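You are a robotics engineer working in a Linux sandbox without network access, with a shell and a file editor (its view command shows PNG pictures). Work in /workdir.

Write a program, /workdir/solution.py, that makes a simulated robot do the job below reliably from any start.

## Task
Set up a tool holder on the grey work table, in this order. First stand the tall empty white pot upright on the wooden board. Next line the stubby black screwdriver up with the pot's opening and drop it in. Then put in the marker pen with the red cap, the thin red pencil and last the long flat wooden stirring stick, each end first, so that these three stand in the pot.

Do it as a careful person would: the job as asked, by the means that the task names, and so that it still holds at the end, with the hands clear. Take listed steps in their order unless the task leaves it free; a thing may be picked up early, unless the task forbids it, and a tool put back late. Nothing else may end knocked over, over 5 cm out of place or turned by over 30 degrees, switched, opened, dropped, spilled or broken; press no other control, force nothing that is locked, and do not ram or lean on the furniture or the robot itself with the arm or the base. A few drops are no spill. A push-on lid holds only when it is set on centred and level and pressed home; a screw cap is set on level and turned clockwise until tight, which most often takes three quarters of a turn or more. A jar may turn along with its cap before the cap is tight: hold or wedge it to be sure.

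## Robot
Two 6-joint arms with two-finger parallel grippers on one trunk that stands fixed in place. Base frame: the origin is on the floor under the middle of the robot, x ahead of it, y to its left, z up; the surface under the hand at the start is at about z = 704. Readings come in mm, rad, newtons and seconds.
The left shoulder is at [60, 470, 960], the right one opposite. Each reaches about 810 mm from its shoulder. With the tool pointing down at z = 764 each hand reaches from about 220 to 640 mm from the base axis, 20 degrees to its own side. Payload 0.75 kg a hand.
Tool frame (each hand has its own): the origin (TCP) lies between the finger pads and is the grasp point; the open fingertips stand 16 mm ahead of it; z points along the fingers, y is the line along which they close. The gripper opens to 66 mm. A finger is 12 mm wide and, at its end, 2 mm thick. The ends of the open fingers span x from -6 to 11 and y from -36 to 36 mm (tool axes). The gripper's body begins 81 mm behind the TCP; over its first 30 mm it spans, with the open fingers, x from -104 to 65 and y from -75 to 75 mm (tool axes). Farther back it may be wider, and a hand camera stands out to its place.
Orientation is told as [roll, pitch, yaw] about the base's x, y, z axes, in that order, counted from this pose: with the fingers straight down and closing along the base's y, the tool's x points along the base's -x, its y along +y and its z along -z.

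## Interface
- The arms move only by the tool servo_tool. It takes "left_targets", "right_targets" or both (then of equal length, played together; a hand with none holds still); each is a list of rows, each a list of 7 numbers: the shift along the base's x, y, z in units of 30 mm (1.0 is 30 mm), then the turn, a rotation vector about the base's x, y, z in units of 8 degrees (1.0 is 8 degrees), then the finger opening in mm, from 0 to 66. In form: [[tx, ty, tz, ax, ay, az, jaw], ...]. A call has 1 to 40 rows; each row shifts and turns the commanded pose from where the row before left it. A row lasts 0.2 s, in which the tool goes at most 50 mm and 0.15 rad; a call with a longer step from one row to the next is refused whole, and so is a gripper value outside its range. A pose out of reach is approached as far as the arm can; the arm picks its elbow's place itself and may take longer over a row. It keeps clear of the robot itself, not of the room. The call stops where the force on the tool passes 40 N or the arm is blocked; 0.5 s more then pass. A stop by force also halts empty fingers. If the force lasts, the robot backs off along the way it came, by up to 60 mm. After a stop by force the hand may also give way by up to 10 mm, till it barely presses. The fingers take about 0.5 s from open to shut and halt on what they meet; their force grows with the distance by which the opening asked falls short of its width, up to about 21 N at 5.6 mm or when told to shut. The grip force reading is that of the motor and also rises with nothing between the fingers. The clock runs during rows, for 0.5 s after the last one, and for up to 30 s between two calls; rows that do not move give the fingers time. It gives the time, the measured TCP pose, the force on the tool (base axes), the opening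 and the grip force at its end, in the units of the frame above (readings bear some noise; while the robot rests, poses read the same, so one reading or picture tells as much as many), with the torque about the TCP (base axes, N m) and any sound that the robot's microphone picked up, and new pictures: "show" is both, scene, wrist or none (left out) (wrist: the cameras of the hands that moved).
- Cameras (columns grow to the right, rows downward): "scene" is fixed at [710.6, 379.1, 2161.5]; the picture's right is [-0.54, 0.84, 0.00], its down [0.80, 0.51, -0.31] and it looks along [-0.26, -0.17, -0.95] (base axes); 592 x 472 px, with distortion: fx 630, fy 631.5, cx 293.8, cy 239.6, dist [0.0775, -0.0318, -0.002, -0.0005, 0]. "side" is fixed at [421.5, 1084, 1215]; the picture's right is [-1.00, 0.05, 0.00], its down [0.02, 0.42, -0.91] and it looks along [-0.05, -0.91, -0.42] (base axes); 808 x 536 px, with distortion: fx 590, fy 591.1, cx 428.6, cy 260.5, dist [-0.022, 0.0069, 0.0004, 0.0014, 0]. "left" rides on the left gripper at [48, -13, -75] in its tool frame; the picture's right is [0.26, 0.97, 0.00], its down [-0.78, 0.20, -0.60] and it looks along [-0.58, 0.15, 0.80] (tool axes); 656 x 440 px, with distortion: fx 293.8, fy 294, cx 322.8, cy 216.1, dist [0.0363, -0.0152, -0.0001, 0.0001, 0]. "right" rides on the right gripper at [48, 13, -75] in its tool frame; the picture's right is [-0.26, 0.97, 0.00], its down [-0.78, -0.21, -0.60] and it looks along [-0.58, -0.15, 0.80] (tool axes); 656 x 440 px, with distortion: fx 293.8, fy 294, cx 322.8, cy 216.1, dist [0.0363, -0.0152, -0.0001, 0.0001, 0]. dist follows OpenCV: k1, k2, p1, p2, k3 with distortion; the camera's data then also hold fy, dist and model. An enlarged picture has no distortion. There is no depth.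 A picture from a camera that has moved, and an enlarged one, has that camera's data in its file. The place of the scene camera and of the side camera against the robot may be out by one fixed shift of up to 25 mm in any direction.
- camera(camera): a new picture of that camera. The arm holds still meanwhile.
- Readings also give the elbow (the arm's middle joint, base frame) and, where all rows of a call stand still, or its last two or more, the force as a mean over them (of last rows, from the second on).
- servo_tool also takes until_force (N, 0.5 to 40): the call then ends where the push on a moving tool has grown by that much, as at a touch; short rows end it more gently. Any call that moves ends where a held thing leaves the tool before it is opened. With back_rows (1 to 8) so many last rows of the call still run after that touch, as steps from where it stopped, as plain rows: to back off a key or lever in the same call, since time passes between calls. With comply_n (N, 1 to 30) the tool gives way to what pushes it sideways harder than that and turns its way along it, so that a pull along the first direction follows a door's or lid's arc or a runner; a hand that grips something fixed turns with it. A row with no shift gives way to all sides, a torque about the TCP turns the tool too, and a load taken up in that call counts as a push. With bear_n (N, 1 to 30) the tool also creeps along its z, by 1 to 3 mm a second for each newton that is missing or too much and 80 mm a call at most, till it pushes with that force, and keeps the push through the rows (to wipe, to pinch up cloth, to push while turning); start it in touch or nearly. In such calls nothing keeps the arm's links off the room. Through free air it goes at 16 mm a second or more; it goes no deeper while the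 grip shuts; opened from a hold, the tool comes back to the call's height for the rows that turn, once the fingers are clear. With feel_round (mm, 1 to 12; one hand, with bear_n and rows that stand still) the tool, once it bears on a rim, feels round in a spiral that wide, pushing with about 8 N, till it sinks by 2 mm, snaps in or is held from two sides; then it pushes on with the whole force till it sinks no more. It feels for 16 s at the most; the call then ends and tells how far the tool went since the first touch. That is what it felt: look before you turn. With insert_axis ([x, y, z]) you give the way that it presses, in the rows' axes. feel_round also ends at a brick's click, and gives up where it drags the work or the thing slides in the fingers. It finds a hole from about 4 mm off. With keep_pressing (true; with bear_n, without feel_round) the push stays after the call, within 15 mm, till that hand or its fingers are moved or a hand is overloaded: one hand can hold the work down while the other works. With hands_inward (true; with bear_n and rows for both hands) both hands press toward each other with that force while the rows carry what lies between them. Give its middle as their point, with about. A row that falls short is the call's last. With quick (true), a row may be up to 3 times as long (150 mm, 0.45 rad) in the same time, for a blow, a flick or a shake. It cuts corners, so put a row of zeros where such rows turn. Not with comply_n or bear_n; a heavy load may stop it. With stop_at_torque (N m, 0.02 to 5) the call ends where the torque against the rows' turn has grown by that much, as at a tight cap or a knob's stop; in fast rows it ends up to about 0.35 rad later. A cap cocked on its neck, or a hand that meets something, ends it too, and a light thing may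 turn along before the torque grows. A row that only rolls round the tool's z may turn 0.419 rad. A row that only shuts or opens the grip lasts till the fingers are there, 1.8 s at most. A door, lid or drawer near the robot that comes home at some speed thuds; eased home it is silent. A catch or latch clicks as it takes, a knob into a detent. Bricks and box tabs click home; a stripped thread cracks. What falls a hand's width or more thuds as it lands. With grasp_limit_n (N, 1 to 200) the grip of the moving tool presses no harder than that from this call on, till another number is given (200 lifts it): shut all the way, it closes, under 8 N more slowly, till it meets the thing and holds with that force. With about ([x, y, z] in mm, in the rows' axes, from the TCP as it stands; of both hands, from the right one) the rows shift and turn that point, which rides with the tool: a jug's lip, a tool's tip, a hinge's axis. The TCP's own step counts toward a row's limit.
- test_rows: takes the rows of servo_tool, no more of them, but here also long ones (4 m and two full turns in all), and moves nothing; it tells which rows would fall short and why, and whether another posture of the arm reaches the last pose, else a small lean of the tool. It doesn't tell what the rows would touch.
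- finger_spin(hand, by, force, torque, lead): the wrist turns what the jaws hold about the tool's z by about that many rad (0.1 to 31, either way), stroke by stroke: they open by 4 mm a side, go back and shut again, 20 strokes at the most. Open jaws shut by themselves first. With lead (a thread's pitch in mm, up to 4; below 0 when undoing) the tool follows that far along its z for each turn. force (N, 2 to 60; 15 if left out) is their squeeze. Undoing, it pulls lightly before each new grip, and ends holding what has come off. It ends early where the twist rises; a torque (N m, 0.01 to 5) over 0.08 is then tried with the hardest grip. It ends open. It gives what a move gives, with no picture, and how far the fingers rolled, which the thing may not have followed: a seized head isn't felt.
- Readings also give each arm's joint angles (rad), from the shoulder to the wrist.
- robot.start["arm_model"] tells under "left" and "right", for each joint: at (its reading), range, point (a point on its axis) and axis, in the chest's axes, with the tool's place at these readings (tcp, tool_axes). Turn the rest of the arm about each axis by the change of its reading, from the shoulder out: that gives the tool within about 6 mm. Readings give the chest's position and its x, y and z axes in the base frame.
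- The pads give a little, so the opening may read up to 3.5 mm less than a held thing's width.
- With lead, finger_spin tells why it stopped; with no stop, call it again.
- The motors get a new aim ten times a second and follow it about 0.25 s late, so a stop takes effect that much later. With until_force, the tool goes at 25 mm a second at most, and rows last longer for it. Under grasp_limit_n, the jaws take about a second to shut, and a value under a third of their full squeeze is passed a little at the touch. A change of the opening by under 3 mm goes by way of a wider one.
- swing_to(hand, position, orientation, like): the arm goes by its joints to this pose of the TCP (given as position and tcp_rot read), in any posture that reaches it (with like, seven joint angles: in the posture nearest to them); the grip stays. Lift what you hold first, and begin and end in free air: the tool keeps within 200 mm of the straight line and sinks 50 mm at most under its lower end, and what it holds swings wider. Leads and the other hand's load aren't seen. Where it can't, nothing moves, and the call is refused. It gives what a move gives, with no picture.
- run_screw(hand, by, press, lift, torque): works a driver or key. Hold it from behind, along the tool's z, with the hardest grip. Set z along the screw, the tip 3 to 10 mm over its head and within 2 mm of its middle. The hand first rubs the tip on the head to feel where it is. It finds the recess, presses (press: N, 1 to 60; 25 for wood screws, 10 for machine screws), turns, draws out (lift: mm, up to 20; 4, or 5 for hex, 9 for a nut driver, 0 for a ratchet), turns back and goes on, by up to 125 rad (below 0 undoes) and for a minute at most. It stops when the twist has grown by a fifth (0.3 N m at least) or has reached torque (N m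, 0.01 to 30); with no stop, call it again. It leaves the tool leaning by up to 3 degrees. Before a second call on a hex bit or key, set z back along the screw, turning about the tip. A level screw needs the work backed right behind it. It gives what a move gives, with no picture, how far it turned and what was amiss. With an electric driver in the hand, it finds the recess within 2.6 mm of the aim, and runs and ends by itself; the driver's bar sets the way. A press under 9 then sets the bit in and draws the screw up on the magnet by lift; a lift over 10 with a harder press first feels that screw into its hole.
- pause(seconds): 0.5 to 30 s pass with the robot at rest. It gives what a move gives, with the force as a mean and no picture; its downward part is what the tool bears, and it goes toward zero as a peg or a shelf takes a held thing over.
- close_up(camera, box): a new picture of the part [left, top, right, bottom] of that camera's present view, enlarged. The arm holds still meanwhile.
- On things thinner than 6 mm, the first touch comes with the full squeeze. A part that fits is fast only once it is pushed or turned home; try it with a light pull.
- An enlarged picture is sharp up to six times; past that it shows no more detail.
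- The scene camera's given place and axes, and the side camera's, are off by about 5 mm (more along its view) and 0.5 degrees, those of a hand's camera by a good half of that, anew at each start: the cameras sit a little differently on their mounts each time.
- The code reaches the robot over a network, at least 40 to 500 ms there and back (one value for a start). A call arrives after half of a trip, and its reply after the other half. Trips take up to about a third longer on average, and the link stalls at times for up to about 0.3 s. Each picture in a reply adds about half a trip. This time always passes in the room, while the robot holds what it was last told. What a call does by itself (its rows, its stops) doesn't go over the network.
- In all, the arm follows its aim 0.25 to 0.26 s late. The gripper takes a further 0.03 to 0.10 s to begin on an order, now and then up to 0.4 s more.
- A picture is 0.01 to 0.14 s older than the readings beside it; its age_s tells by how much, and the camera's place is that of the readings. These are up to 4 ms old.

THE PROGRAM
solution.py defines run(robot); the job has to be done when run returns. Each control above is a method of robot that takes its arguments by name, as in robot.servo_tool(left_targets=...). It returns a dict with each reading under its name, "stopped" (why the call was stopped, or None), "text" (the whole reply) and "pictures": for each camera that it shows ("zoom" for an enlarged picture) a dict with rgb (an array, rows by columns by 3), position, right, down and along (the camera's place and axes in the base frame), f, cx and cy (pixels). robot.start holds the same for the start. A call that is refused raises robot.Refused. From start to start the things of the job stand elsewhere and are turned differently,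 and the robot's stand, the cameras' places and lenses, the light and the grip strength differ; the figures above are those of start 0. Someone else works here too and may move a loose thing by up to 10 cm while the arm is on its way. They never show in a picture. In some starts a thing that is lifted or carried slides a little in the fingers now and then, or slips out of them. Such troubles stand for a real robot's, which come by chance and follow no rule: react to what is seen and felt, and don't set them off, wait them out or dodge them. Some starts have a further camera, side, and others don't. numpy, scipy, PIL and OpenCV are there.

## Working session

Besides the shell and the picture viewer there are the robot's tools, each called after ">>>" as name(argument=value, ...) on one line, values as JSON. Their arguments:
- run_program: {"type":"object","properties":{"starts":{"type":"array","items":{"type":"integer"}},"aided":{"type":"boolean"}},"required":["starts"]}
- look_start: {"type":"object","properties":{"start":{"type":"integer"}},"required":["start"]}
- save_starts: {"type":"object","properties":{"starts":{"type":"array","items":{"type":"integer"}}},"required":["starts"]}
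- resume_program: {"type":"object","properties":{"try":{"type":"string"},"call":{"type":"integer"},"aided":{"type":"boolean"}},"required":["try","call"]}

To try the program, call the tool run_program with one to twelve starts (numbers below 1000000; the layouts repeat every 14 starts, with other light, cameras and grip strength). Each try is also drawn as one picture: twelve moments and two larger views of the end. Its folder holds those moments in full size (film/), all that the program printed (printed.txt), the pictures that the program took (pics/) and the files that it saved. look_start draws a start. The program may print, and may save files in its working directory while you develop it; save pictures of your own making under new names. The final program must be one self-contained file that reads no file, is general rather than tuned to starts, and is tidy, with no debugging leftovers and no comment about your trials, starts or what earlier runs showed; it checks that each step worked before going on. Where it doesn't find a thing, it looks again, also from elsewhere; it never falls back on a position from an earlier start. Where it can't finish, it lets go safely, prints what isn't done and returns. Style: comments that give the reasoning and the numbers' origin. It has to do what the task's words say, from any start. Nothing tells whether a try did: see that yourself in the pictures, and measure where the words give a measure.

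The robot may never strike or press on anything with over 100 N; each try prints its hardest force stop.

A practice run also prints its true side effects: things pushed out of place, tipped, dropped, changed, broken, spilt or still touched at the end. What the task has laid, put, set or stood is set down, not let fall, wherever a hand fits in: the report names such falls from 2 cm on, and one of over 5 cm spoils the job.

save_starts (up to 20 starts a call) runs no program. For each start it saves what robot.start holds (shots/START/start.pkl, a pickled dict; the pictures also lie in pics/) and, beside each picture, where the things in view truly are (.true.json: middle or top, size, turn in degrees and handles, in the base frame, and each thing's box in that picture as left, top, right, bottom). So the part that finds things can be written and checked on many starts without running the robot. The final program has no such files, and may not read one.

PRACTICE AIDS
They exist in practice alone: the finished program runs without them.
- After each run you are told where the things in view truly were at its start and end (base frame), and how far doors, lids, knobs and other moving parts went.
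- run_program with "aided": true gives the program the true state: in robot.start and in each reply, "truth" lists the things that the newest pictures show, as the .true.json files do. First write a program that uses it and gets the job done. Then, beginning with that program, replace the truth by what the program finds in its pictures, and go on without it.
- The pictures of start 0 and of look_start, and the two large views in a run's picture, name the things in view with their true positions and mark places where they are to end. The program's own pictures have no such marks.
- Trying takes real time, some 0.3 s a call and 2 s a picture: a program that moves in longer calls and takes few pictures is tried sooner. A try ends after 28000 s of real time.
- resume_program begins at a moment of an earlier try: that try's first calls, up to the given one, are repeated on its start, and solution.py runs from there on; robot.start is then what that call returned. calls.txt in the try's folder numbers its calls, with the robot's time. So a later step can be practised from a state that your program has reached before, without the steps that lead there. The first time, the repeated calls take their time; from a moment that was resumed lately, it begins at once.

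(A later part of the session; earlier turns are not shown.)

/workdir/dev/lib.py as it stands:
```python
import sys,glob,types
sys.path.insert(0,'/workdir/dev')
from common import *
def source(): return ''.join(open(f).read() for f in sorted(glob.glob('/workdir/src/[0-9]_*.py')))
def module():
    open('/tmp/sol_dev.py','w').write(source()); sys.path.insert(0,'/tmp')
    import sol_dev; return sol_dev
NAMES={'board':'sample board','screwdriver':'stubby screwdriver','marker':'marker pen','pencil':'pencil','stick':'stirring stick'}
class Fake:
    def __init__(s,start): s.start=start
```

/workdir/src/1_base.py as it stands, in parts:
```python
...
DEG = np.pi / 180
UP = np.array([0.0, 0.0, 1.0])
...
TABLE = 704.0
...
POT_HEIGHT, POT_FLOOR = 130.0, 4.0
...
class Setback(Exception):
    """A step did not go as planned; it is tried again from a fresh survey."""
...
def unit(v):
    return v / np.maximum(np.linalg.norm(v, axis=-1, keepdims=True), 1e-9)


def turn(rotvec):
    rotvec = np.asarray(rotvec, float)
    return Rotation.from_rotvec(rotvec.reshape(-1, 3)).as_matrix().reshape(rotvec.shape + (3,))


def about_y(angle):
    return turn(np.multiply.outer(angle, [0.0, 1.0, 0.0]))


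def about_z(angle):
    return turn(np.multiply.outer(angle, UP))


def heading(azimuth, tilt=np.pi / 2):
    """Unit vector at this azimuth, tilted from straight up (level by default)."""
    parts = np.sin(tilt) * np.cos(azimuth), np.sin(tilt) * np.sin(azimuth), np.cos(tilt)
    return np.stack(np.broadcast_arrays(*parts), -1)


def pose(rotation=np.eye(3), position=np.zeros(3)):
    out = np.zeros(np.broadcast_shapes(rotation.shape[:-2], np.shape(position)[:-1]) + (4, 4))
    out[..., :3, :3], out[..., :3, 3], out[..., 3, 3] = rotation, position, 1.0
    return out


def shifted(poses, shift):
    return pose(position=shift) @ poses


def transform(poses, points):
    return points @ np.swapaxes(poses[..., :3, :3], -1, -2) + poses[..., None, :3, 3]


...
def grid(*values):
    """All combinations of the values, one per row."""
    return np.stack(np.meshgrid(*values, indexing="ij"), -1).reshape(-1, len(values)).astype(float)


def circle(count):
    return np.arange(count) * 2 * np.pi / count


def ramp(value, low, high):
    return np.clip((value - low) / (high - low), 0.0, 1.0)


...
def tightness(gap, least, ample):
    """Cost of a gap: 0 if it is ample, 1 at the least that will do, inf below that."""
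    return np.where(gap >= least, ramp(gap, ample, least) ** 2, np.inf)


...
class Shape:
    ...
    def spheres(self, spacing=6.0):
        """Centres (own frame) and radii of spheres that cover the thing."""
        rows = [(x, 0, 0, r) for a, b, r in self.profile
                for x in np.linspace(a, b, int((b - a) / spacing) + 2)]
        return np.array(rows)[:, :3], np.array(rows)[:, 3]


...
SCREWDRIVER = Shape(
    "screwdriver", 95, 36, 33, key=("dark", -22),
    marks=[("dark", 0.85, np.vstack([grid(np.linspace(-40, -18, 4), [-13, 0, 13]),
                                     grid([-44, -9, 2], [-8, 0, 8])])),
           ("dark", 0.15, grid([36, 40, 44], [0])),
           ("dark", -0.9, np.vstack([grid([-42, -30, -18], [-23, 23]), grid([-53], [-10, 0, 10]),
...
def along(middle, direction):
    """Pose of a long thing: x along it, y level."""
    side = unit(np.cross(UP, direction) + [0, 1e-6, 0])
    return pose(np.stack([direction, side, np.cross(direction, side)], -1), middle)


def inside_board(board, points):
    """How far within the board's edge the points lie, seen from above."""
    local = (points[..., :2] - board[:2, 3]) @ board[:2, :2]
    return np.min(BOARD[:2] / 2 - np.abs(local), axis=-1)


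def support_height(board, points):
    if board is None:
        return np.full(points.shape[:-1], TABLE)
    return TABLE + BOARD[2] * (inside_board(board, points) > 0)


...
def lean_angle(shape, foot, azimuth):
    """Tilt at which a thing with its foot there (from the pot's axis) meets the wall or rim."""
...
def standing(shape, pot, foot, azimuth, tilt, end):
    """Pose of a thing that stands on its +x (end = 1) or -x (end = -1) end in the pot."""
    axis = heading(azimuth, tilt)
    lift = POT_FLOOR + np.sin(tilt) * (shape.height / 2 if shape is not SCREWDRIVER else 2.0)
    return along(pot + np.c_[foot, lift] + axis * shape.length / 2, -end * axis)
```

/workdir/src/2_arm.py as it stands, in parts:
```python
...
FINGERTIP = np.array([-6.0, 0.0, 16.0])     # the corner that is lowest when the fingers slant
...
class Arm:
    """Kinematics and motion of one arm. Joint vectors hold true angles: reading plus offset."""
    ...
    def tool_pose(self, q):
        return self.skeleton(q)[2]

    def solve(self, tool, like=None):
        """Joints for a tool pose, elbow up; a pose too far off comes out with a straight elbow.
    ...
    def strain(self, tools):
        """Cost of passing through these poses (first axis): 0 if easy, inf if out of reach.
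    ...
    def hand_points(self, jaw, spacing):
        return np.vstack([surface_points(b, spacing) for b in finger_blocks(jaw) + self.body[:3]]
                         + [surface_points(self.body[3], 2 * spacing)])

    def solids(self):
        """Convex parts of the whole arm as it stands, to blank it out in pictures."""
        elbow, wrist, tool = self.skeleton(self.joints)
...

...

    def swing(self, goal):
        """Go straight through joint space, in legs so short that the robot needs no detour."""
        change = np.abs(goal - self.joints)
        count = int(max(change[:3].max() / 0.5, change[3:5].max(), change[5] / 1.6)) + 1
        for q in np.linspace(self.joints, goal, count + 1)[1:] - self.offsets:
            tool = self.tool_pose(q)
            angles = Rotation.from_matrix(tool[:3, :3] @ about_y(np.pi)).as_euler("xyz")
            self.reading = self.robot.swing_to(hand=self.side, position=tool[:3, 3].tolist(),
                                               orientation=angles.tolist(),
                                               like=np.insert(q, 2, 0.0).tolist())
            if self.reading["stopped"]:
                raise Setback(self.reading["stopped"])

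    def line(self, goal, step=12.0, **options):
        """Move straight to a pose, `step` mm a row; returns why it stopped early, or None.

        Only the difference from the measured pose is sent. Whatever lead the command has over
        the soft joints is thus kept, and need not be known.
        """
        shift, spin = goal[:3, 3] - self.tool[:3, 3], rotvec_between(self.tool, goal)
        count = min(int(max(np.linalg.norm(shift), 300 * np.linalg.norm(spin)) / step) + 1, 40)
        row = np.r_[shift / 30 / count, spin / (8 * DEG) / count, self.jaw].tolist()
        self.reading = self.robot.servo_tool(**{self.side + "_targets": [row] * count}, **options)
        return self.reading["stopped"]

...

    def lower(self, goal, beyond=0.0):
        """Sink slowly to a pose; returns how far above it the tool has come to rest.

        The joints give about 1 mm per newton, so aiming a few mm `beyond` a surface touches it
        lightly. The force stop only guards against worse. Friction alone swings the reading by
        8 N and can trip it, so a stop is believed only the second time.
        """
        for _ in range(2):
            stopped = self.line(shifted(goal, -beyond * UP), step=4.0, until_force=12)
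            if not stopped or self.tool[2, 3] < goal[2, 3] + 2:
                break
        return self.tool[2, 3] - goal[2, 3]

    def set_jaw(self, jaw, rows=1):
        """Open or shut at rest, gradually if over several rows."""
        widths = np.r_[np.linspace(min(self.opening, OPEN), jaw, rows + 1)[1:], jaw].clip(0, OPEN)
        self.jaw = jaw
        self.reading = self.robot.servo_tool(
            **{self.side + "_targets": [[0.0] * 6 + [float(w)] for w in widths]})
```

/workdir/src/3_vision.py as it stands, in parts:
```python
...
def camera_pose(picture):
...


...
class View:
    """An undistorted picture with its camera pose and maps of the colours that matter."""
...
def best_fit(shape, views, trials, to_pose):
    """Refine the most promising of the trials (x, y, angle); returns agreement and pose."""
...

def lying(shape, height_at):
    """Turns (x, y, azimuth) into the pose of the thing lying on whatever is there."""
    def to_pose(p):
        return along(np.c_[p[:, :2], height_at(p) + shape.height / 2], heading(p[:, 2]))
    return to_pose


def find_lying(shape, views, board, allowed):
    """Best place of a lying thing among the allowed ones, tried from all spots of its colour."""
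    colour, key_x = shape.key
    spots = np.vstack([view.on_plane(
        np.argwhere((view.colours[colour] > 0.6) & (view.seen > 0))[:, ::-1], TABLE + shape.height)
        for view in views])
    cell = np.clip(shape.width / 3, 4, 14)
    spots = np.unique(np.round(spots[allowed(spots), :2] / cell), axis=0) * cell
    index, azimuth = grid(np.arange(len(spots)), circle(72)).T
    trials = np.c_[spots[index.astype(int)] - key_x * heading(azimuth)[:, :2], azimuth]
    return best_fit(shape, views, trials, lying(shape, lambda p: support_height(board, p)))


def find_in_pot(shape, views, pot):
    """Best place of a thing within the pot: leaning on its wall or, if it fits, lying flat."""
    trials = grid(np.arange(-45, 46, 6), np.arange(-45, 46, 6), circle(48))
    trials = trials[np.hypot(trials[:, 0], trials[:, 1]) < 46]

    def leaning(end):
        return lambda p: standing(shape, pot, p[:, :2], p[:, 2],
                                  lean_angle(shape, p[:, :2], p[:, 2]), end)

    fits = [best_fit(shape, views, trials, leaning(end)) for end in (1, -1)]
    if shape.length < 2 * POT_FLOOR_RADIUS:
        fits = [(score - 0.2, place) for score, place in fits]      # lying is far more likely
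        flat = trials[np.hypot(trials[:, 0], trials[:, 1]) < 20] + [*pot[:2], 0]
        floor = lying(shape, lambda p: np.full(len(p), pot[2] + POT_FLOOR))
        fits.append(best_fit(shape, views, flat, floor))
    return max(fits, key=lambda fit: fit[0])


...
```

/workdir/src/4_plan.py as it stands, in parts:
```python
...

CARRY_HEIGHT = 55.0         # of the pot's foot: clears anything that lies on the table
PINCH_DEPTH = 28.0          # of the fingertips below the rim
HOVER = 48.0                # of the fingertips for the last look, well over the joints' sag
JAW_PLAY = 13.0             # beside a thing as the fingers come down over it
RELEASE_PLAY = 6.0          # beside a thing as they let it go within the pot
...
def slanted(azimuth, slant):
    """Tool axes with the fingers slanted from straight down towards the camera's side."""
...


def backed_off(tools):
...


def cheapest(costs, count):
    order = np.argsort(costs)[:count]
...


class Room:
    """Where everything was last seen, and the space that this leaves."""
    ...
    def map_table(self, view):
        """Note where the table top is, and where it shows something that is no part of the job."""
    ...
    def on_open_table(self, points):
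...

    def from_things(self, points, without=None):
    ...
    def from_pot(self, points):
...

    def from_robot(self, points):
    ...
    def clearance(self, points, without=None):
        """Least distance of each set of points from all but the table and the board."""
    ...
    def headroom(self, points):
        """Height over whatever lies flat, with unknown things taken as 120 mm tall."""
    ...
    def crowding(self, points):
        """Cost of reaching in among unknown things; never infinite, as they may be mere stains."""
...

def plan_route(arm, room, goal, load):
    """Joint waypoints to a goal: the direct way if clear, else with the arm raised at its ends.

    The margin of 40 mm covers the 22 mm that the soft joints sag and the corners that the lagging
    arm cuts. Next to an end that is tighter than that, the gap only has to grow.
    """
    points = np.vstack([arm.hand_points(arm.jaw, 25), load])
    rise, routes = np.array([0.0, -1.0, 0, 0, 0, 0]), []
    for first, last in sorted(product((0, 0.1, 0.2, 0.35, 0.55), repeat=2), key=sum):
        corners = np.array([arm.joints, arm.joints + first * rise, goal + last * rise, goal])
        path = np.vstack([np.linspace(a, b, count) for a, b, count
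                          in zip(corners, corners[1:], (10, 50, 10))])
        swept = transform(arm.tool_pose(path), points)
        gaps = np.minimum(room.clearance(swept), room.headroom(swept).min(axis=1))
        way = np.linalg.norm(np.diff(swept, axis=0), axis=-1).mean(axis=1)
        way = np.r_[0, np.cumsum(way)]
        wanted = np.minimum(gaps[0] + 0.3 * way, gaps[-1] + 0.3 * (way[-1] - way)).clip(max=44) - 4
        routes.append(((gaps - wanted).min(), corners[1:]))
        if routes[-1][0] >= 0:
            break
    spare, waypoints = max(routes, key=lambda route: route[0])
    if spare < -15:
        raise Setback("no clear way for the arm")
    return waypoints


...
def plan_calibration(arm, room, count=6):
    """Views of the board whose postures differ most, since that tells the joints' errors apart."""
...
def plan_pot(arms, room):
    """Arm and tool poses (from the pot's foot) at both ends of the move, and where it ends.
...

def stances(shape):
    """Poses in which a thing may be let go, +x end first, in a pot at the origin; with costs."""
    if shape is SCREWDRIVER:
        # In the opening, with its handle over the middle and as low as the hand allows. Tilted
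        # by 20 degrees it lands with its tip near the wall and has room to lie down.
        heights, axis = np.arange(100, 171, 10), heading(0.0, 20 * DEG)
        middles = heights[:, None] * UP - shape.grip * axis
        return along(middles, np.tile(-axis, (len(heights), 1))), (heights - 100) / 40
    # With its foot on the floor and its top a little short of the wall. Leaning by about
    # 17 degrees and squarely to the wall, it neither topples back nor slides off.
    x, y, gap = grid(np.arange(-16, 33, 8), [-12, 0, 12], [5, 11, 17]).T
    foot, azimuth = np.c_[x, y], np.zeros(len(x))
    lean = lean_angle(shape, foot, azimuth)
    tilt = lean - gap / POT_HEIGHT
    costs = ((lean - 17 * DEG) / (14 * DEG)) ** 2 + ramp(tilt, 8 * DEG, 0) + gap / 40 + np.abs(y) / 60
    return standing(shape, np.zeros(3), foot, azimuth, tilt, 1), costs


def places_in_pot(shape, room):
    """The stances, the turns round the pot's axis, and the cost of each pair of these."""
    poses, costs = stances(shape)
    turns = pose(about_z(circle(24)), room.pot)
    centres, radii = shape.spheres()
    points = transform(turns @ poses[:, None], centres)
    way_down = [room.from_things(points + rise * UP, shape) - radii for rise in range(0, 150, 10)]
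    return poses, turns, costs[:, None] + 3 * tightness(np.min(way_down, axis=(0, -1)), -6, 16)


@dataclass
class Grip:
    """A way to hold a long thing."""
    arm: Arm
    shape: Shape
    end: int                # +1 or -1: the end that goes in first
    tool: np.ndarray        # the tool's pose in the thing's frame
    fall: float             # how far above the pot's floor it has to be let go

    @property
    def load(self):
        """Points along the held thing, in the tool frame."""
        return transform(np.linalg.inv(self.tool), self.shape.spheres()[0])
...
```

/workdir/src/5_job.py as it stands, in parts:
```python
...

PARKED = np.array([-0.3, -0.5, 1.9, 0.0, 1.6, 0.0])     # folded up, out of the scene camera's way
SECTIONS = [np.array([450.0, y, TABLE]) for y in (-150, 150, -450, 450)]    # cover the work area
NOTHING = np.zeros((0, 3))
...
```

```bash
cd /workdir; mkdir -p bak; cp -r src bak/src_009; python3 - <<'E'
import re
def sub(f,a,b):
    s=open(f).read(); assert s.count(a)==1,(f,a,s.count(a)); open(f,'w').write(s.replace(a,b))
def between(f,a,b,new):
    s=open(f).read(); i=s.index(a); j=s.index(b,i) if b else len(s); open(f,'w').write(s[:i]+new+s[j:])
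A='src/2_arm.py'
between(A,'    def lower(self','    def set_jaw','''    def lower(self, goal, beyond=0.0):
        """Sink to a pose, or up to `beyond` past it, unless stopped; returns the height left.

        Friction swings the force reading by 20 N, so a touch is told from the tool's lag instead:
        the joints give about 1 mm per newton. Until the tool has moved freely, up to 22 mm of
        lag may only be the friction being taken up.
        """
        lag, limit = 0.0, 28.0
        while lag < limit and (left := self.tool[2, 3] - goal[2, 3]) + beyond > 1.5:
            step = min(left + beyond, limit - lag + 3, 10.0)
            stopped = self.line(shifted(goal, (left - step) * UP), 5.0)
            if stopped:
                raise Setback(stopped)
            missed = self.tool[2, 3] - goal[2, 3] - (left - step)
            lag, limit = (0.0, 7.0) if missed < 0.35 * step else (lag + missed, limit)
        if lag >= limit:        # ease off, or the arm would spring down when the fingers open
            self.line(shifted(self.tool, 6 * UP))
        return self.tool[2, 3] - goal[2, 3]

''')
between(A,'    def swing(self','    def line(','''    def swing(self, goal):
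        """Go straight through joint space, in legs so short that the robot needs no detour."""
        change = np.abs(goal - self.joints)
        count = int(max(change[:3].max() / 0.5, change[3:5].max(), change[5] / 1.6)) + 1
        for q in np.linspace(self.joints, goal, count + 1)[1:]:
            read = self.tool_pose(q - self.offsets)
            angles = Rotation.from_matrix(read[:3, :3] @ about_y(np.pi)).as_euler("xyz")
            try:
                self.reading = self.robot.swing_to(
                    hand=self.side, position=read[:3, 3].tolist(), orientation=angles.tolist(),
                    like=np.insert(q - self.offsets, 2, 0.0).tolist())
            except self.robot.Refused:
                # The robot swings only in free air; a leg that rests the wrist can go as a line.
                if np.abs(q - self.joints)[3:].max() > 0.2:
                    raise
                self.line(self.tool_pose(q))
            if self.reading["stopped"]:
                raise Setback(self.reading["stopped"])

''')
P='src/4_plan.py'
sub(P,'def plan_route(arm, room, goal, load):','def plan_route(arm, room, goal, load, least_rise):')
sub(P,"    for first, last in sorted(product((0, 0.1, 0.2, 0.35, 0.55), repeat=2), key=sum):","    for first, last in sorted(grid(*[least_rise + np.array([0, 0.1, 0.2, 0.35, 0.55])] * 2), key=sum):")
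sub(P,"""        corners = np.array([arm.joints, arm.joints + first * rise, goal + last * rise, goal])
""","""        corners = np.array([arm.joints, arm.joints + first * rise, goal + last * rise, goal])
        corners[1:3, 1] = corners[1:3, 1].clip(min=PARKED[1])
""")
sub(P,"CARRY_HEIGHT = 55.0 ","PARKED = np.array([-0.3, -0.5, 1.9, 0.0, 1.6, 0.0])     # folded up, out of the scene camera's way\nCARRY_HEIGHT = 55.0 ")
between(P,'def stances(shape)',None,'''def stances(shape):
    """Poses in which a thing may be let go, +x end first, in a pot at the origin; with costs."""
    if shape is SCREWDRIVER:
        # In the opening, with its handle over the middle and as low as the hand allows. Tilted
        # by 20 degrees it lands with its tip near the wall and has room to lie down.
        heights, axis = np.arange(100, 171, 10), heading(0.0, 20 * DEG)
        middles = heights[:, None] * UP - shape.grip * axis
        return along(middles, np.tile(-axis, (len(heights), 1))), (heights - 100) / 40
    # With its foot on the floor and its top just short of the wall. Leaning by about 17 degrees
    # and squarely to the wall, it does not slide off. It has to be let go past the tilt at which
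    # it would still stand on its end, or it may rock back and topple across the pot.
    x, y, gap = grid(np.arange(-12, 37, 6), [-12, 0, 12], [3, 8, 15]).T
    foot, azimuth = np.c_[x, y], np.zeros(len(x))
    lean = lean_angle(shape, foot, azimuth)
    tilt = lean - gap / POT_HEIGHT
    costs = (((lean - 17 * DEG) / (14 * DEG)) ** 2 + gap / 30 + np.abs(y) / 60
             + 2 * ramp(tilt - shape.width / shape.length, 3 * DEG, -4 * DEG) ** 2)
    return standing(shape, np.zeros(3), foot, azimuth, tilt, 1), costs


def places_in_pot(shape, room):
    """The stances, the turns round the pot's axis, and the cost of each pair of these."""
    poses, costs = stances(shape)
    turns = pose(about_z(circle(24)), room.pot)
    if shape is SCREWDRIVER:
        # With its thin tip pointing away from the robot it leaves room for the marker's foot on
        # the far side, which is where a hand from the near side can stand the marker.
        return poses, turns, costs[:, None] + 1.5 * ramp(turns[:, 0, 0], 0.75, -0.3)
    centres, radii = shape.spheres()
    points = transform(turns @ poses[:, None], centres)
    way_down = [room.from_things(points + rise * UP, shape) - radii for rise in range(0, 150, 10)]
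    return poses, turns, costs[:, None] + 3 * tightness(np.min(way_down, axis=(0, -1)), -6, 16)


@dataclass
class Grip:
    """A way to hold a long thing."""
    arm: Arm
    shape: Shape
    end: int                # +1 or -1: the end that goes in first
    tool: np.ndarray        # the tool's pose in the thing's frame
    cost: float

    @property
    def load(self):
        """Points along the held thing, in the tool frame."""
        return transform(np.linalg.inv(self.tool), self.shape.spheres()[0])

    def approach(self, place):
        """Tool poses over the lying thing: at the pinch, just above it, and for the last look."""
        rises = 0, self.shape.height / 2 + 15, self.shape.height / 2 + HOVER
        return np.array([shifted(place @ self.tool, rise * UP) for rise in rises])

    def picking_cost(self, room, place):
        path = self.approach(place)
        points = transform(path, self.arm.hand_points(self.shape.width + 2 * JAW_PLAY, 11))
        return (self.cost + self.arm.strain(path) + room.crowding(points[0])
                + 3 * tightness(room.clearance(points, self.shape).min(), -1, 16))

    def over_rim(self, room, release):
        """The pose straight above the release pose at which the thing's foot clears the rim."""
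        foot = transform(release @ np.linalg.inv(self.tool),
                         np.array([[self.end * self.shape.length / 2, 0, 0]]))[..., 0, 2]
        return shifted(release, np.multiply.outer(room.pot[2] + POT_HEIGHT + 35 - foot, UP))


def all_grips(arms, shape):
    grips, ends = [], (1,) if shape is SCREWDRIVER else (1, -1)
    for arm, end, (rank, slant), flipped in product(arms, ends, enumerate(shape.slants), (0, 1)):
        axes = slanted(np.pi * (end < 0), slant * DEG)
        tip = np.array([-end * shape.grip, 0, shape.grip_height - shape.height / 2])
        # Flipped, the camera looks along the table rather than down on it: second best.
        tool = pose(axes, tip - axes @ FINGERTIP) @ pose(about_z(np.pi * flipped))
        grips.append(Grip(arm, shape, end, tool, 0.2 * rank + 0.5 * flipped))
    return grips


def plan_release(room, grip, fall, poses, turns, costs):
    """Cheapest tool pose that puts the held thing `fall` above one of the places, with its cost."""
    hand = grip.arm.hand_points(grip.shape.width + 2 * RELEASE_PLAY, 11)
    leeway = 10 * (hand[:, 2] > -10)        # the fingertips go as near the wall as what they hold
    rolls = turn(np.multiply.outer(circle(24), [1.0, 0, 0])) @ about_z(np.pi * (grip.end < 0))
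    useful = cheapest(costs.min(axis=1), 30)
    tools = shifted(poses[useful, None] @ pose(rolls) @ grip.tool, fall * UP)
    # The pot is round, so the hand's gap to it is the same for all turns.
    gaps = (room.from_pot(transform(tools, hand) + room.pot) + leeway).min(axis=-1)
    stance, roll = np.nonzero(gaps >= 5)
    if not len(stance):
        return np.inf, None
    tools = (turns @ tools[stance, roll, None]).reshape(-1, 4, 4)
    costs = (costs[useful[stance]] + 3 * tightness(gaps[stance, roll, None], 5, 15)).ravel()
    path = np.array([tools, backed_off(tools), grip.over_rim(room, tools)])
    # Of equal poses, the one with the forearm rolled least needs the shortest swing.
    costs = costs + grip.arm.strain(path) + 0.1 * grip.arm.solve(tools)[:, 3] ** 2
    best = np.inf, None
    for i in cheapest(costs, 400):
        if costs[i] < best[0]:
            points = transform(np.array([*path[:2, i], shifted(tools[i], 25 * UP)]), hand)
            gap = min(room.from_things(points, grip.shape).min(), room.from_robot(points).min(),
                      room.from_pot(points).min() + 12)
            best = min(best, (costs[i] + 3 * tightness(gap, 4, 15), tools[i]), key=lambda b: b[0])
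    return best


def plan_grip(arms, room, shape):
    """The grip that is best for picking a thing up and letting it go: cost, grip, release pose."""
    options, places = [], places_in_pot(shape, room)
    for grip in all_grips(arms, shape):
        cost = grip.picking_cost(room, room.things[shape])
        # Only where the hand does not fit in is a thing let go above the floor.
        options += [(cost + 1.5 * (fall / 10) ** 1.5, grip, fall) for fall in (0, 10, 30)]
    best = np.inf, None, None
    for cost, grip, fall in sorted(options, key=lambda option: option[0]):
        if cost + places[2].min() + 0.3 < best[0]:
            more, release = plan_release(room, grip, fall, *places)
            if cost + more < best[0]:
                best = cost + more, grip, release
    return best


def plan_regrip(arms, room, shape):
    """Where to lay an awkward thing so as to grip it better: cost, the grip till there, place."""
    here, grips = room.things[shape], all_grips(arms, shape)
    x, y, azimuth = grid(*[np.arange(-160, 161, 32) + at for at in here[:2, 3]], circle(18)).T
    spots = lying(shape, None)(np.c_[x, y, azimuth])
    patch = transform(spots, grid(np.linspace(-1, 1, 9) * (shape.length / 2 + 20), [-40, 0, 40], [0]))
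    spots = spots[(room.on_open_table(patch) & (room.headroom(patch) > 0)
                   & (inside_board(room.board, patch) < 0)).all(axis=1)
                  & (room.clearance(patch, shape) > 15)]
    places = places_in_pot(shape, room)
    reach = np.array([grip.arm.strain(grip.approach(spots)) for grip in grips]).T
    first = reach + [grip.picking_cost(room, here) - grip.cost for grip in grips]
    second = reach + [grip.cost + plan_release(room, grip, 0, *places)[0] for grip in grips]
    costs = (first.min(axis=1) + second.min(axis=1)
             + np.linalg.norm(spots[:, :3, 3] - here[:3, 3], axis=1) / 200
             + 0.3 * (1 - spots[:, :3, 0] @ here[:3, 0]))
    best = np.inf, None, None
    for i in cheapest(costs, 40):
        pair = first[i].argmin(), second[i].argmin()
        cramped = sum(grips[k].picking_cost(room, spots[i]) - grips[k].cost - reach[i, k] for k in pair)
        best = min(best, (costs[i] + cramped, grips[pair[0]], spots[i]), key=lambda b: b[0])
    return best
''')
V='src/3_vision.py'
between(V,'def lying(shape','def find_lying','''def lying(shape, board, lift=0.0):
    """Turns (x, y, azimuth) into the pose of the thing lying on the table or the board."""
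    def to_pose(p):
        height = support_height(board, p) + lift + shape.height / 2
        return along(np.c_[p[:, :2], height], heading(p[:, 2]))
    return to_pose


''')
sub(V,"lying(shape, lambda p: support_height(board, p))","lying(shape, board)")
sub(V,"""        floor = lying(shape, lambda p: np.full(len(p), pot[2] + POT_FLOOR))
        fits.append(best_fit(shape, views, flat, floor))""","""        fits.append(best_fit(shape, views, flat, lying(shape, None, pot[2] - TABLE + POT_FLOOR)))""")
J='src/5_job.py'
sub(J,"PARKED = np.array([-0.3, -0.5, 1.9, 0.0, 1.6, 0.0])     # folded up, out of the scene camera's way\n","")
E
cat > dev/ed.py <<'E'
def sub(f,a,b):
    s=open(f).read(); assert s.count(a)==1,(f,a,s.count(a)); open(f,'w').write(s.replace(a,b))
def between(f,a,b,new):
    s=open(f).read(); i=s.index(a); j=s.index(b,i) if b else len(s); open(f,'w').write(s[:i]+new+s[j:])
B,A,V,P,J=['/workdir/src/'+n for n in('1_base.py','2_arm.py','3_vision.py','4_plan.py','5_job.py')]
E
cat > dev/tplan.py <<'E'
import sys; sys.path.insert(0,'/workdir/dev')
from lib import *; import time
S=module()
def truth_room(d,T):
    arms=[S.Arm(Fake(d),h) for h in('left','right')]; room=S.Room(arms)
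    t=T['sample board']; room.board=S.along(np.array(t['centre'],float),S.heading(np.radians(t['yaw'])))
    room.pot=np.r_[T['mixing pot']['centre'][:2],704.]
    for sh in S.TOOLS:
        t=T[NAMES[sh.name]]; room.things[sh]=S.along(np.r_[t['centre'][:2],704+sh.height/2],S.heading(np.radians(t['yaw'])))
    p=d['pictures']['scene']; room.map_table(S.View(p,S.camera_pose(p),[s for a in arms for s in a.solids()],room.board))
    return arms,room
def play(arms,room):
    for sh in S.TOOLS:
        t0=time.time()
        c,g,rel=S.plan_grip(arms,room,sh)
        if c>3.5:
            c2,g2,spot=S.plan_regrip(arms,room,sh)
            print('   regrip? %.1f %.1f'%(c,c2),room.things[sh][:2,3],room.things[sh][:2,0],None if spot is None else (spot[:2,3],spot[:2,0]))
            if c2+1.5<c: room.things[sh]=spot; c,g,rel=S.plan_grip(arms,room,sh)
        if g is None: print('   !!!',sh.name); del room.things[sh]; continue
        pick=room.things[sh]@g.tool; P=rel@np.linalg.inv(g.tool)
        hand=g.arm.hand_points(sh.width+12,11); cs,rs=sh.spheres()
        print('  ',sh.name[:3],g.arm.side[0],'c%.2f'%c,'slant %.0f'%np.degrees(np.arcsin(pick[2,0])),'cl %.0f'%room.clearance(S.transform(pick,g.arm.hand_points(sh.width+26,11)),sh),g.arm.solve(pick),g.arm.solve(rel),'tilt %.0f'%np.degrees(np.arccos(abs(P[2,0]))),'az %.0f'%np.degrees(np.arctan2(P[1,0]*P[2,0],P[0,0]*P[2,0])),'z %.0f'%(P[2,3]-room.pot[2]),'gap %.0f'%room.clearance(S.transform(rel,hand),sh),'foot %.0f'%(room.from_things(S.transform(P,cs),sh)-rs).min(),'%.1fs'%(time.time()-t0))
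        if sh is S.SCREWDRIVER: P=S.along(room.pot+[0,0,20],S.unit(P[:3,0]*[1,1,0]))
        room.things[sh]=P
if __name__=='__main__':
  for s in map(int,sys.argv[1:]):
    d,T=load(s); arms,room=truth_room(d,T); t0=time.time()
    for a in arms: S.plan_calibration(a,room)
    arm,f,l,tg=S.plan_pot(arms,room)
    print(s,'pot',arm.side,tg,arm.solve(S.shifted(f,room.pot)),arm.solve(S.shifted(l,tg)),'off %.0f'%np.linalg.norm(tg[:2]-room.board[:2,3]),'%.1fs'%(time.time()-t0))
    room.pot=tg; play(arms,room)
E
python3 dev/tplan.py 0 1 2 3 4 5 6 7 8 9 10 11 12 13
```

```text
0 pot left [458.  29. 716.] [ 0.22  0.4   1.88  0.05  0.76 -1.91] [ 0.89  0.69  1.3  -0.05  1.05 -1.18] off 0 0.2s
   regrip? 4.0 4.7 [ 353. -187.] [-1.   -0.09] (array([ 385., -315.]), array([-1.,  0.]))
   scr r c3.96 slant 35 cl 1 [0.6  1.01 1.21 0.29 1.47 0.4 ] [ 0.98  0.78  1.19 -0.43  0.66  0.73] tilt 20 az 30 z 109 gap 16 foot 159 0.6s
   mar r c2.72 slant -31 cl 20 [ 1.17  0.68  1.97 -1.08  0.59  2.19] [ 0.67  0.72  1.79 -0.89 -0.77 -2.7 ] tilt 13 az -120 z 72 gap -1 foot 10 0.5s
   pen r c1.24 slant -30 cl 102 [ 0.71  0.68  1.95 -1.39  0.26  1.85] [0.76 0.86 1.12 1.02 0.88 1.45] tilt 10 az 135 z 89 gap 6 foot 16 0.3s
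   sti l c0.58 slant 22 cl 82 [-0.42  0.53  2.28  1.36  0.27  1.04] [ 1.04  0.77  1.25 -1.25  0.72  1.55] tilt 10 az -45 z 123 gap 36 foot 11 0.2s
1 pot left [389.  36. 716.] [ 0.3   0.36  1.94  0.11  0.76 -2.39] [ 0.9   0.53  1.6   0.02  0.91 -1.73] off 0 0.2s
   scr r c1.28 slant 25 cl 52 [ 0.15  0.49  2.4  -1.5  -0.34 -2.51] [ 1.22  0.83  1.14 -0.87  1.05  1.63] tilt 20 az 0 z 119 gap 17 foot 164 0.1s
   regrip? 5.4 4.3 [ 430. -120.] [1. 0.] (array([ 462., -184.]), array([0.5 , 0.87]))
   mar r c5.36 slant 16 cl 14 [ 0.92  0.74  1.7  -0.42  0.57 -1.88] [ 0.96  0.75  2.06 -0.1  -1.14  0.03] tilt 10 az -120 z 72 gap -1 foot 12 2.4s
   pen r c0.74 slant 30 cl 147 [ 0.29  0.62  2.12 -1.04 -0.19 -2.4 ] [ 0.85  0.82  1.2   1.01  0.67 -1.37] tilt 10 az 75 z 89 gap 5 foot 19 0.2s
   sti l c0.24 slant 22 cl 206 [-0.31  0.68  1.87  0.69  0.6   1.25] [ 0.98  0.38  2.42  0.21 -1.07 -0.01] tilt 13 az 120 z 122 gap 35 foot 13 0.2s
2 pot left [381. 100. 716.] [-0.17 -0.04  2.55  0.09  0.53 -2.08] [ 0.97  0.42  1.78 -0.1   0.86 -0.8 ] off 0 0.2s
   scr r c0.82 slant 35 cl 43 [ 0.69  0.73  1.87 -1.39  0.41 -1.11] [ 1.12  0.82  1.1  -0.31  0.65  0.52] tilt 20 az 45 z 109 gap 16 foot 167 0.1s
   mar r c2.41 slant 31 cl 12 [ 1.14  0.83  1.61 -0.81  0.78 -1.15] [ 0.8   0.78  1.64 -1.12 -0.8   0.61] tilt 13 az -105 z 72 gap -1 foot 10 0.5s
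   pen r c1.01 slant 30 cl 99 [0.73 0.99 1.23 0.15 1.43 0.25] [ 1.    0.85  1.14  0.9   0.52 -1.25] tilt 10 az 105 z 89 gap 7 foot 16 0.3s
   sti l c0.61 slant 22 cl 249 [-0.3   0.88  1.41 -0.1   1.22 -0.21] [ 1.15  0.28  2.48  0.48 -0.97 -0.31] tilt 10 az -180 z 123 gap 35 foot 15 0.2s
3 pot left [415. -41. 716.] [0.49 0.31 2.03 0.12 0.73 0.67] [0.91 0.8  1.1  0.05 1.15 1.15] off 0 0.2s
   scr r c0.78 slant 35 cl 36 [ 0.59  0.6   2.22  1.47 -0.5   2.56] [ 0.97  0.53  1.66 -0.59  0.46  0.92] tilt 20 az 30 z 109 gap 16 foot 160 0.1s
   mar r c1.26 slant 38 cl 36 [0.22 0.96 1.37 0.96 0.74 1.31] [ 0.73  0.82  1.18  0.81  1.12 -1.73] tilt 10 az 120 z 72 gap 1 foot 10 0.2s
   pen r c0.36 slant 30 cl 19 [ 0.92  0.71  1.88 -0.84  0.73 -0.9 ] [ 1.07  0.81  1.21 -0.93  1.28  1.99] tilt 10 az -45 z 89 gap 5 foot 19 0.2s
   sti l c0.34 slant 22 cl 202 [-0.33  0.73  1.76  0.43  0.9   0.74] [ 0.93  0.71  1.31  1.03  0.33 -1.28] tilt 13 az -90 z 122 gap 23 foot 13 0.2s
4 pot left [381. -52. 716.] [ 0.64  0.25  2.12  0.14  0.71 -2.6 ] [ 0.93  0.79  1.1   0.07  1.16 -2.23] off 0 0.3s
   scr r c0.79 slant 35 cl 41 [ 0.2   0.68  1.99 -0.29  1.06 -0.23] [ 1.14  0.76  1.22 -0.64  1.29  1.89] tilt 20 az -30 z 109 gap 16 foot 236 0.1s
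   mar r c1.62 slant -38 cl 28 [ 0.52  0.65  2.17  0.28 -0.35 -0.14] [0.78 0.61 1.6  0.99 0.64 1.64] tilt 10 az 75 z 72 gap 6 foot 10 0.2s
   pen r c0.41 slant 30 cl 99 [ 0.5   0.73  1.83 -0.75  0.82 -0.85] [ 1.05  0.45  2.41  0.3  -1.   -0.09] tilt 13 az -135 z 89 gap 2 foot 17 0.2s
   sti l c0.37 slant 22 cl 51 [ 0.67  0.54  2.24 -1.19  0.33 -1.06] [ 0.81  0.53  1.87 -0.56 -0.55  0.57] tilt 10 az 45 z 123 gap 42 foot 13 0.2s
5 pot left [465.  92. 716.] [0.04 0.27 2.09 0.16 0.75 0.19] [0.65 0.6  1.47 0.08 0.99 0.87] off 0 0.2s
   scr r c1.35 slant 35 cl 14 [ 0.48  0.58  2.28  0.89 -0.4   2.76] [0.93 0.87 1.   0.14 0.53 0.17] tilt 20 az -0 z 129 gap 20 foot 206 0.1s
   mar l c2.01 slant -38 cl 13 [ 1.26  1.01  1.24 -0.92  0.62  1.55] [0.59 0.85 1.12 0.78 1.23 1.34] tilt 10 az -120 z 72 gap 1 foot 12 0.6s
   pen r c1.00 slant 30 cl 53 [ 0.71  0.57  2.26  1.38 -0.37  2.5 ] [ 0.66  0.9   1.21  1.45  0.81 -1.88] tilt 5 az -75 z 90 gap 4 foot 14 0.3s
   sti l c0.24 slant 22 cl 253 [-0.14  0.85  1.49 -0.01  1.19 -0.03] [ 0.64  0.4   2.38 -0.18 -1.04  0.12] tilt 13 az 120 z 122 gap 43 foot 13 0.2s
6 pot left [ 407. -137.  716.] [ 0.6   0.58  1.66  0.71  0.75 -1.76] [ 1.02  0.93  0.93  0.4   0.87 -1.04] off 0 0.3s
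   scr r c1.10 slant 35 cl 69 [ 0.13  0.98  1.27 -0.38  1.4  -0.53] [ 1.01  0.57  1.59 -0.71  1.08  1.91] tilt 20 az -30 z 109 gap 16 foot 167 0.1s
   mar r c3.15 slant 16 cl 13 [ 0.49  0.75  1.66 -0.38  0.56 -2.03] [ 0.47  0.68  2.43 -0.58 -1.45  0.01] tilt 10 az -120 z 72 gap -1 foot 10 0.2s
   pen r c0.77 slant -30 cl 26 [ 0.3   0.51  2.69 -0.31 -0.57 -0.03] [0.55 0.68 1.45 0.91 1.22 1.21] tilt 13 az 105 z 89 gap 4 foot 16 0.2s
   sti l c0.39 slant 22 cl 92 [ 0.64  0.6   2.07 -0.97  0.34 -1.43] [ 0.8   0.75  1.5  -1.01 -0.64  0.88] tilt 10 az 60 z 123 gap 15 foot 14 0.2s
7 pot left [345. 134. 716.] [ 0.55  0.23  2.16 -0.15  0.71 -0.38] [ 1.07  0.46  1.72 -0.14  0.97  0.1 ] off 0 0.2s
   scr r c1.45 slant 25 cl 25 [ 1.03  0.96  1.25 -0.13  1.36 -0.26] [ 1.28  0.9   1.01 -0.78  0.77  1.21] tilt 20 az 30 z 119 gap 17 foot 148 0.1s
   mar l c2.07 slant -38 cl 12 [ 1.26  0.94  1.41 -0.99  0.72  1.85] [0.69 0.41 1.98 1.19 0.61 1.32] tilt 10 az -75 z 72 gap 6 foot 10 0.2s
   pen r c0.75 slant 30 cl 194 [0.32 0.71 1.88 1.07 0.51 1.17] [ 1.1   0.87  1.1   0.8   0.44 -1.13] tilt 10 az 120 z 89 gap 6 foot 15 0.3s
   sti l c0.36 slant 22 cl 210 [ 0.    0.75  1.71 -0.08  1.06 -0.14] [ 0.9   0.24  2.18  0.32 -0.3  -0.24] tilt 10 az -45 z 123 gap 16 foot 13 0.2s
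8 pot left [550.  37. 716.] [ 0.51  0.25  2.16 -0.23  0.48 -2.17] [ 0.72  0.85  1.03 -0.18  1.04 -2.07] off 0 0.2s
   scr r c1.26 slant 35 cl 95 [-0.33  0.57  2.34  1.38  0.62  0.41] [ 0.81  0.89  1.01 -0.03  0.42  0.46] tilt 20 az -30 z 129 gap 15 foot 251 0.1s
   mar r c2.21 slant 31 cl 13 [ 0.74  0.61  2.17  1.48 -0.38  2.38] [ 0.95  0.82  1.53  0.83 -0.55 -0.59] tilt 10 az -150 z 72 gap -1 foot 12 0.6s
   pen r c0.61 slant 30 cl 70 [ 0.81  0.64  2.05 -1.46  0.34 -1.04] [ 0.54  0.83  1.43 -1.32 -0.74  0.92] tilt 10 az -105 z 89 gap 3 foot 14 0.2s
   sti l c0.49 slant 22 cl 160 [ 0.36  0.63  1.99 -0.69  0.2  -2.15] [ 0.54  0.59  1.86 -0.45 -0.7   0.45] tilt 13 az 90 z 122 gap 43 foot 13 0.2s
9 pot left [442. -13. 716.] [ 0.52  0.37  1.92  0.04  0.74 -1.86] [ 0.92  0.75  1.18 -0.02  1.1  -1.43] off 0 0.2s
   scr r c1.55 slant 25 cl 11 [ 0.7   0.47  2.45 -1.27  0.45 -0.51] [ 1.12  0.88  1.05 -0.85  1.19  1.7 ] tilt 20 az -15 z 119 gap 17 foot 178 0.1s
   regrip? inf inf [ 554. -194.] [ 0.48 -0.87] None
   !!! marker
   pen r c0.24 slant 30 cl 30 [ 1.09  0.78  1.71 -0.61  0.96 -0.77] [ 0.75  0.79  1.24  0.94  0.72 -1.43] tilt 13 az 90 z 89 gap 7 foot 17 0.2s
   sti l c0.37 slant 22 cl 227 [0.25 0.91 1.35 0.04 1.27 0.09] [ 1.15  0.6   1.7   0.97 -0.52 -0.96] tilt 13 az -135 z 122 gap 43 foot 13 0.2s
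10 pot right [ 388. -146.  716.] [ 1.08  0.87  1.03 -0.21  1.03 -1.96] [ 0.72  0.29  2.04 -0.17  0.55 -2.28] off 0 0.3s
   scr r c1.91 slant 25 cl 11 [-0.4   0.77  1.66  0.56  0.89  0.96] [ 1.1   0.55  1.68 -0.88  1.16  2.1 ] tilt 20 az -30 z 119 gap 17 foot 249 0.1s
   mar r c1.44 slant -38 cl 34 [ 0.44  0.59  2.62  0.39 -0.72  0.04] [0.6  0.47 1.86 1.1  0.69 1.35] tilt 10 az 75 z 72 gap 6 foot 10 0.3s
   pen r c0.93 slant 30 cl 208 [-0.34  0.84  1.57  0.22  1.23  0.29] [ 0.77  0.39  2.66 -0.01 -1.17  0.  ] tilt 13 az -135 z 89 gap 2 foot 17 0.4s
   sti l c0.44 slant 22 cl 170 [-0.05  0.6   2.08  0.89  0.46  1.18] [ 1.04  0.7   1.48  0.65 -0.29 -0.37] tilt 10 az 45 z 123 gap 42 foot 13 0.2s
11 pot left [384. -40. 716.] [0.41 0.35 1.96 0.15 0.82 0.05] [0.89 0.83 1.03 0.1  1.21 0.59] off 0 0.2s
   scr r c1.55 slant 25 cl 81 [-0.15  0.84  1.51  0.4   1.09  0.72] [ 1.2   0.84  1.12 -0.79  1.4   1.95] tilt 20 az -30 z 119 gap 17 foot 190 0.1s
   mar r c0.92 slant 38 cl 77 [0.11 0.61 2.33 1.29 0.7  0.32] [ 0.81  0.64  1.55  0.93  0.6  -1.46] tilt 10 az 90 z 72 gap 1 foot 12 0.2s
   pen r c0.41 slant 30 cl 228 [0.09 0.76 1.76 0.9  0.65 1.17] [ 1.06  0.46  2.37  0.32 -0.97 -0.1 ] tilt 13 az -135 z 89 gap 2 foot 17 0.2s
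   sti l c0.60 slant 22 cl 94 [ 0.33  0.52  2.29 -1.25  0.34 -0.96] [ 0.78  0.51  1.9  -0.59 -0.58  0.58] tilt 10 az 45 z 123 gap 42 foot 9 0.2s
12 pot left [462. -81. 716.] [0.66 0.36 2.08 0.9  0.44 1.42] [0.95 0.85 1.09 0.32 0.73 2.3 ] off 0 0.2s
   scr r c1.84 slant -25 cl 130 [-0.33  0.55  2.21  1.05  0.49 -2.26] [ 1.03  0.83  1.14 -0.83  1.28 -1.29] tilt 20 az -30 z 119 gap 17 foot 172 0.1s
   mar r c2.91 slant 38 cl 8 [0.49 1.   1.28 0.3  1.47 0.37] [ 0.64  0.73  1.37  0.87  0.77 -1.49] tilt 10 az 90 z 72 gap 1 foot 12 0.3s
   pen r c0.40 slant 30 cl 79 [0.38 0.87 1.49 0.08 1.3  0.11] [ 0.75  0.48  2.31 -0.04 -0.92  0.01] tilt 13 az -135 z 89 gap 2 foot 17 0.2s
   sti l c0.66 slant 22 cl 123 [-0.02  0.58  2.12  0.49  0.72  0.56] [ 0.73  0.72  1.49 -0.93 -0.45  0.93] tilt 10 az 45 z 123 gap 42 foot 9 0.2s
13 pot left [400.  47. 716.] [0.45 0.21 2.19 0.14 0.68 0.61] [0.82 0.54 1.57 0.07 0.94 1.04] off 0 0.2s
   scr r c0.78 slant 35 cl 26 [ 0.64  0.78  1.74 -0.33  1.19 -0.34] [ 1.09  0.73  1.28 -0.52  0.67  0.91] tilt 20 az 30 z 109 gap 16 foot 157 0.1s
   mar r c2.04 slant 38 cl 12 [0.43 0.87 1.58 0.73 1.07 0.77] [ 0.91  0.83  1.16  0.72  0.66 -1.13] tilt 10 az 90 z 72 gap 3 foot 6 0.9s
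   pen r c0.46 slant 30 cl 155 [0.45 0.89 1.44 0.3  1.26 0.44] [ 0.77  0.61  1.98 -0.74 -0.82  0.38] tilt 13 az -105 z 89 gap 2 foot 16 0.2s
   sti l c0.43 slant 22 cl 84 [ 0.43  0.53  2.28 -1.26  0.32 -1.  ] [ 0.61  0.8   1.2   1.19  1.13 -1.7 ] tilt 10 az -60 z 123 gap 32 foot 14 0.2s
```

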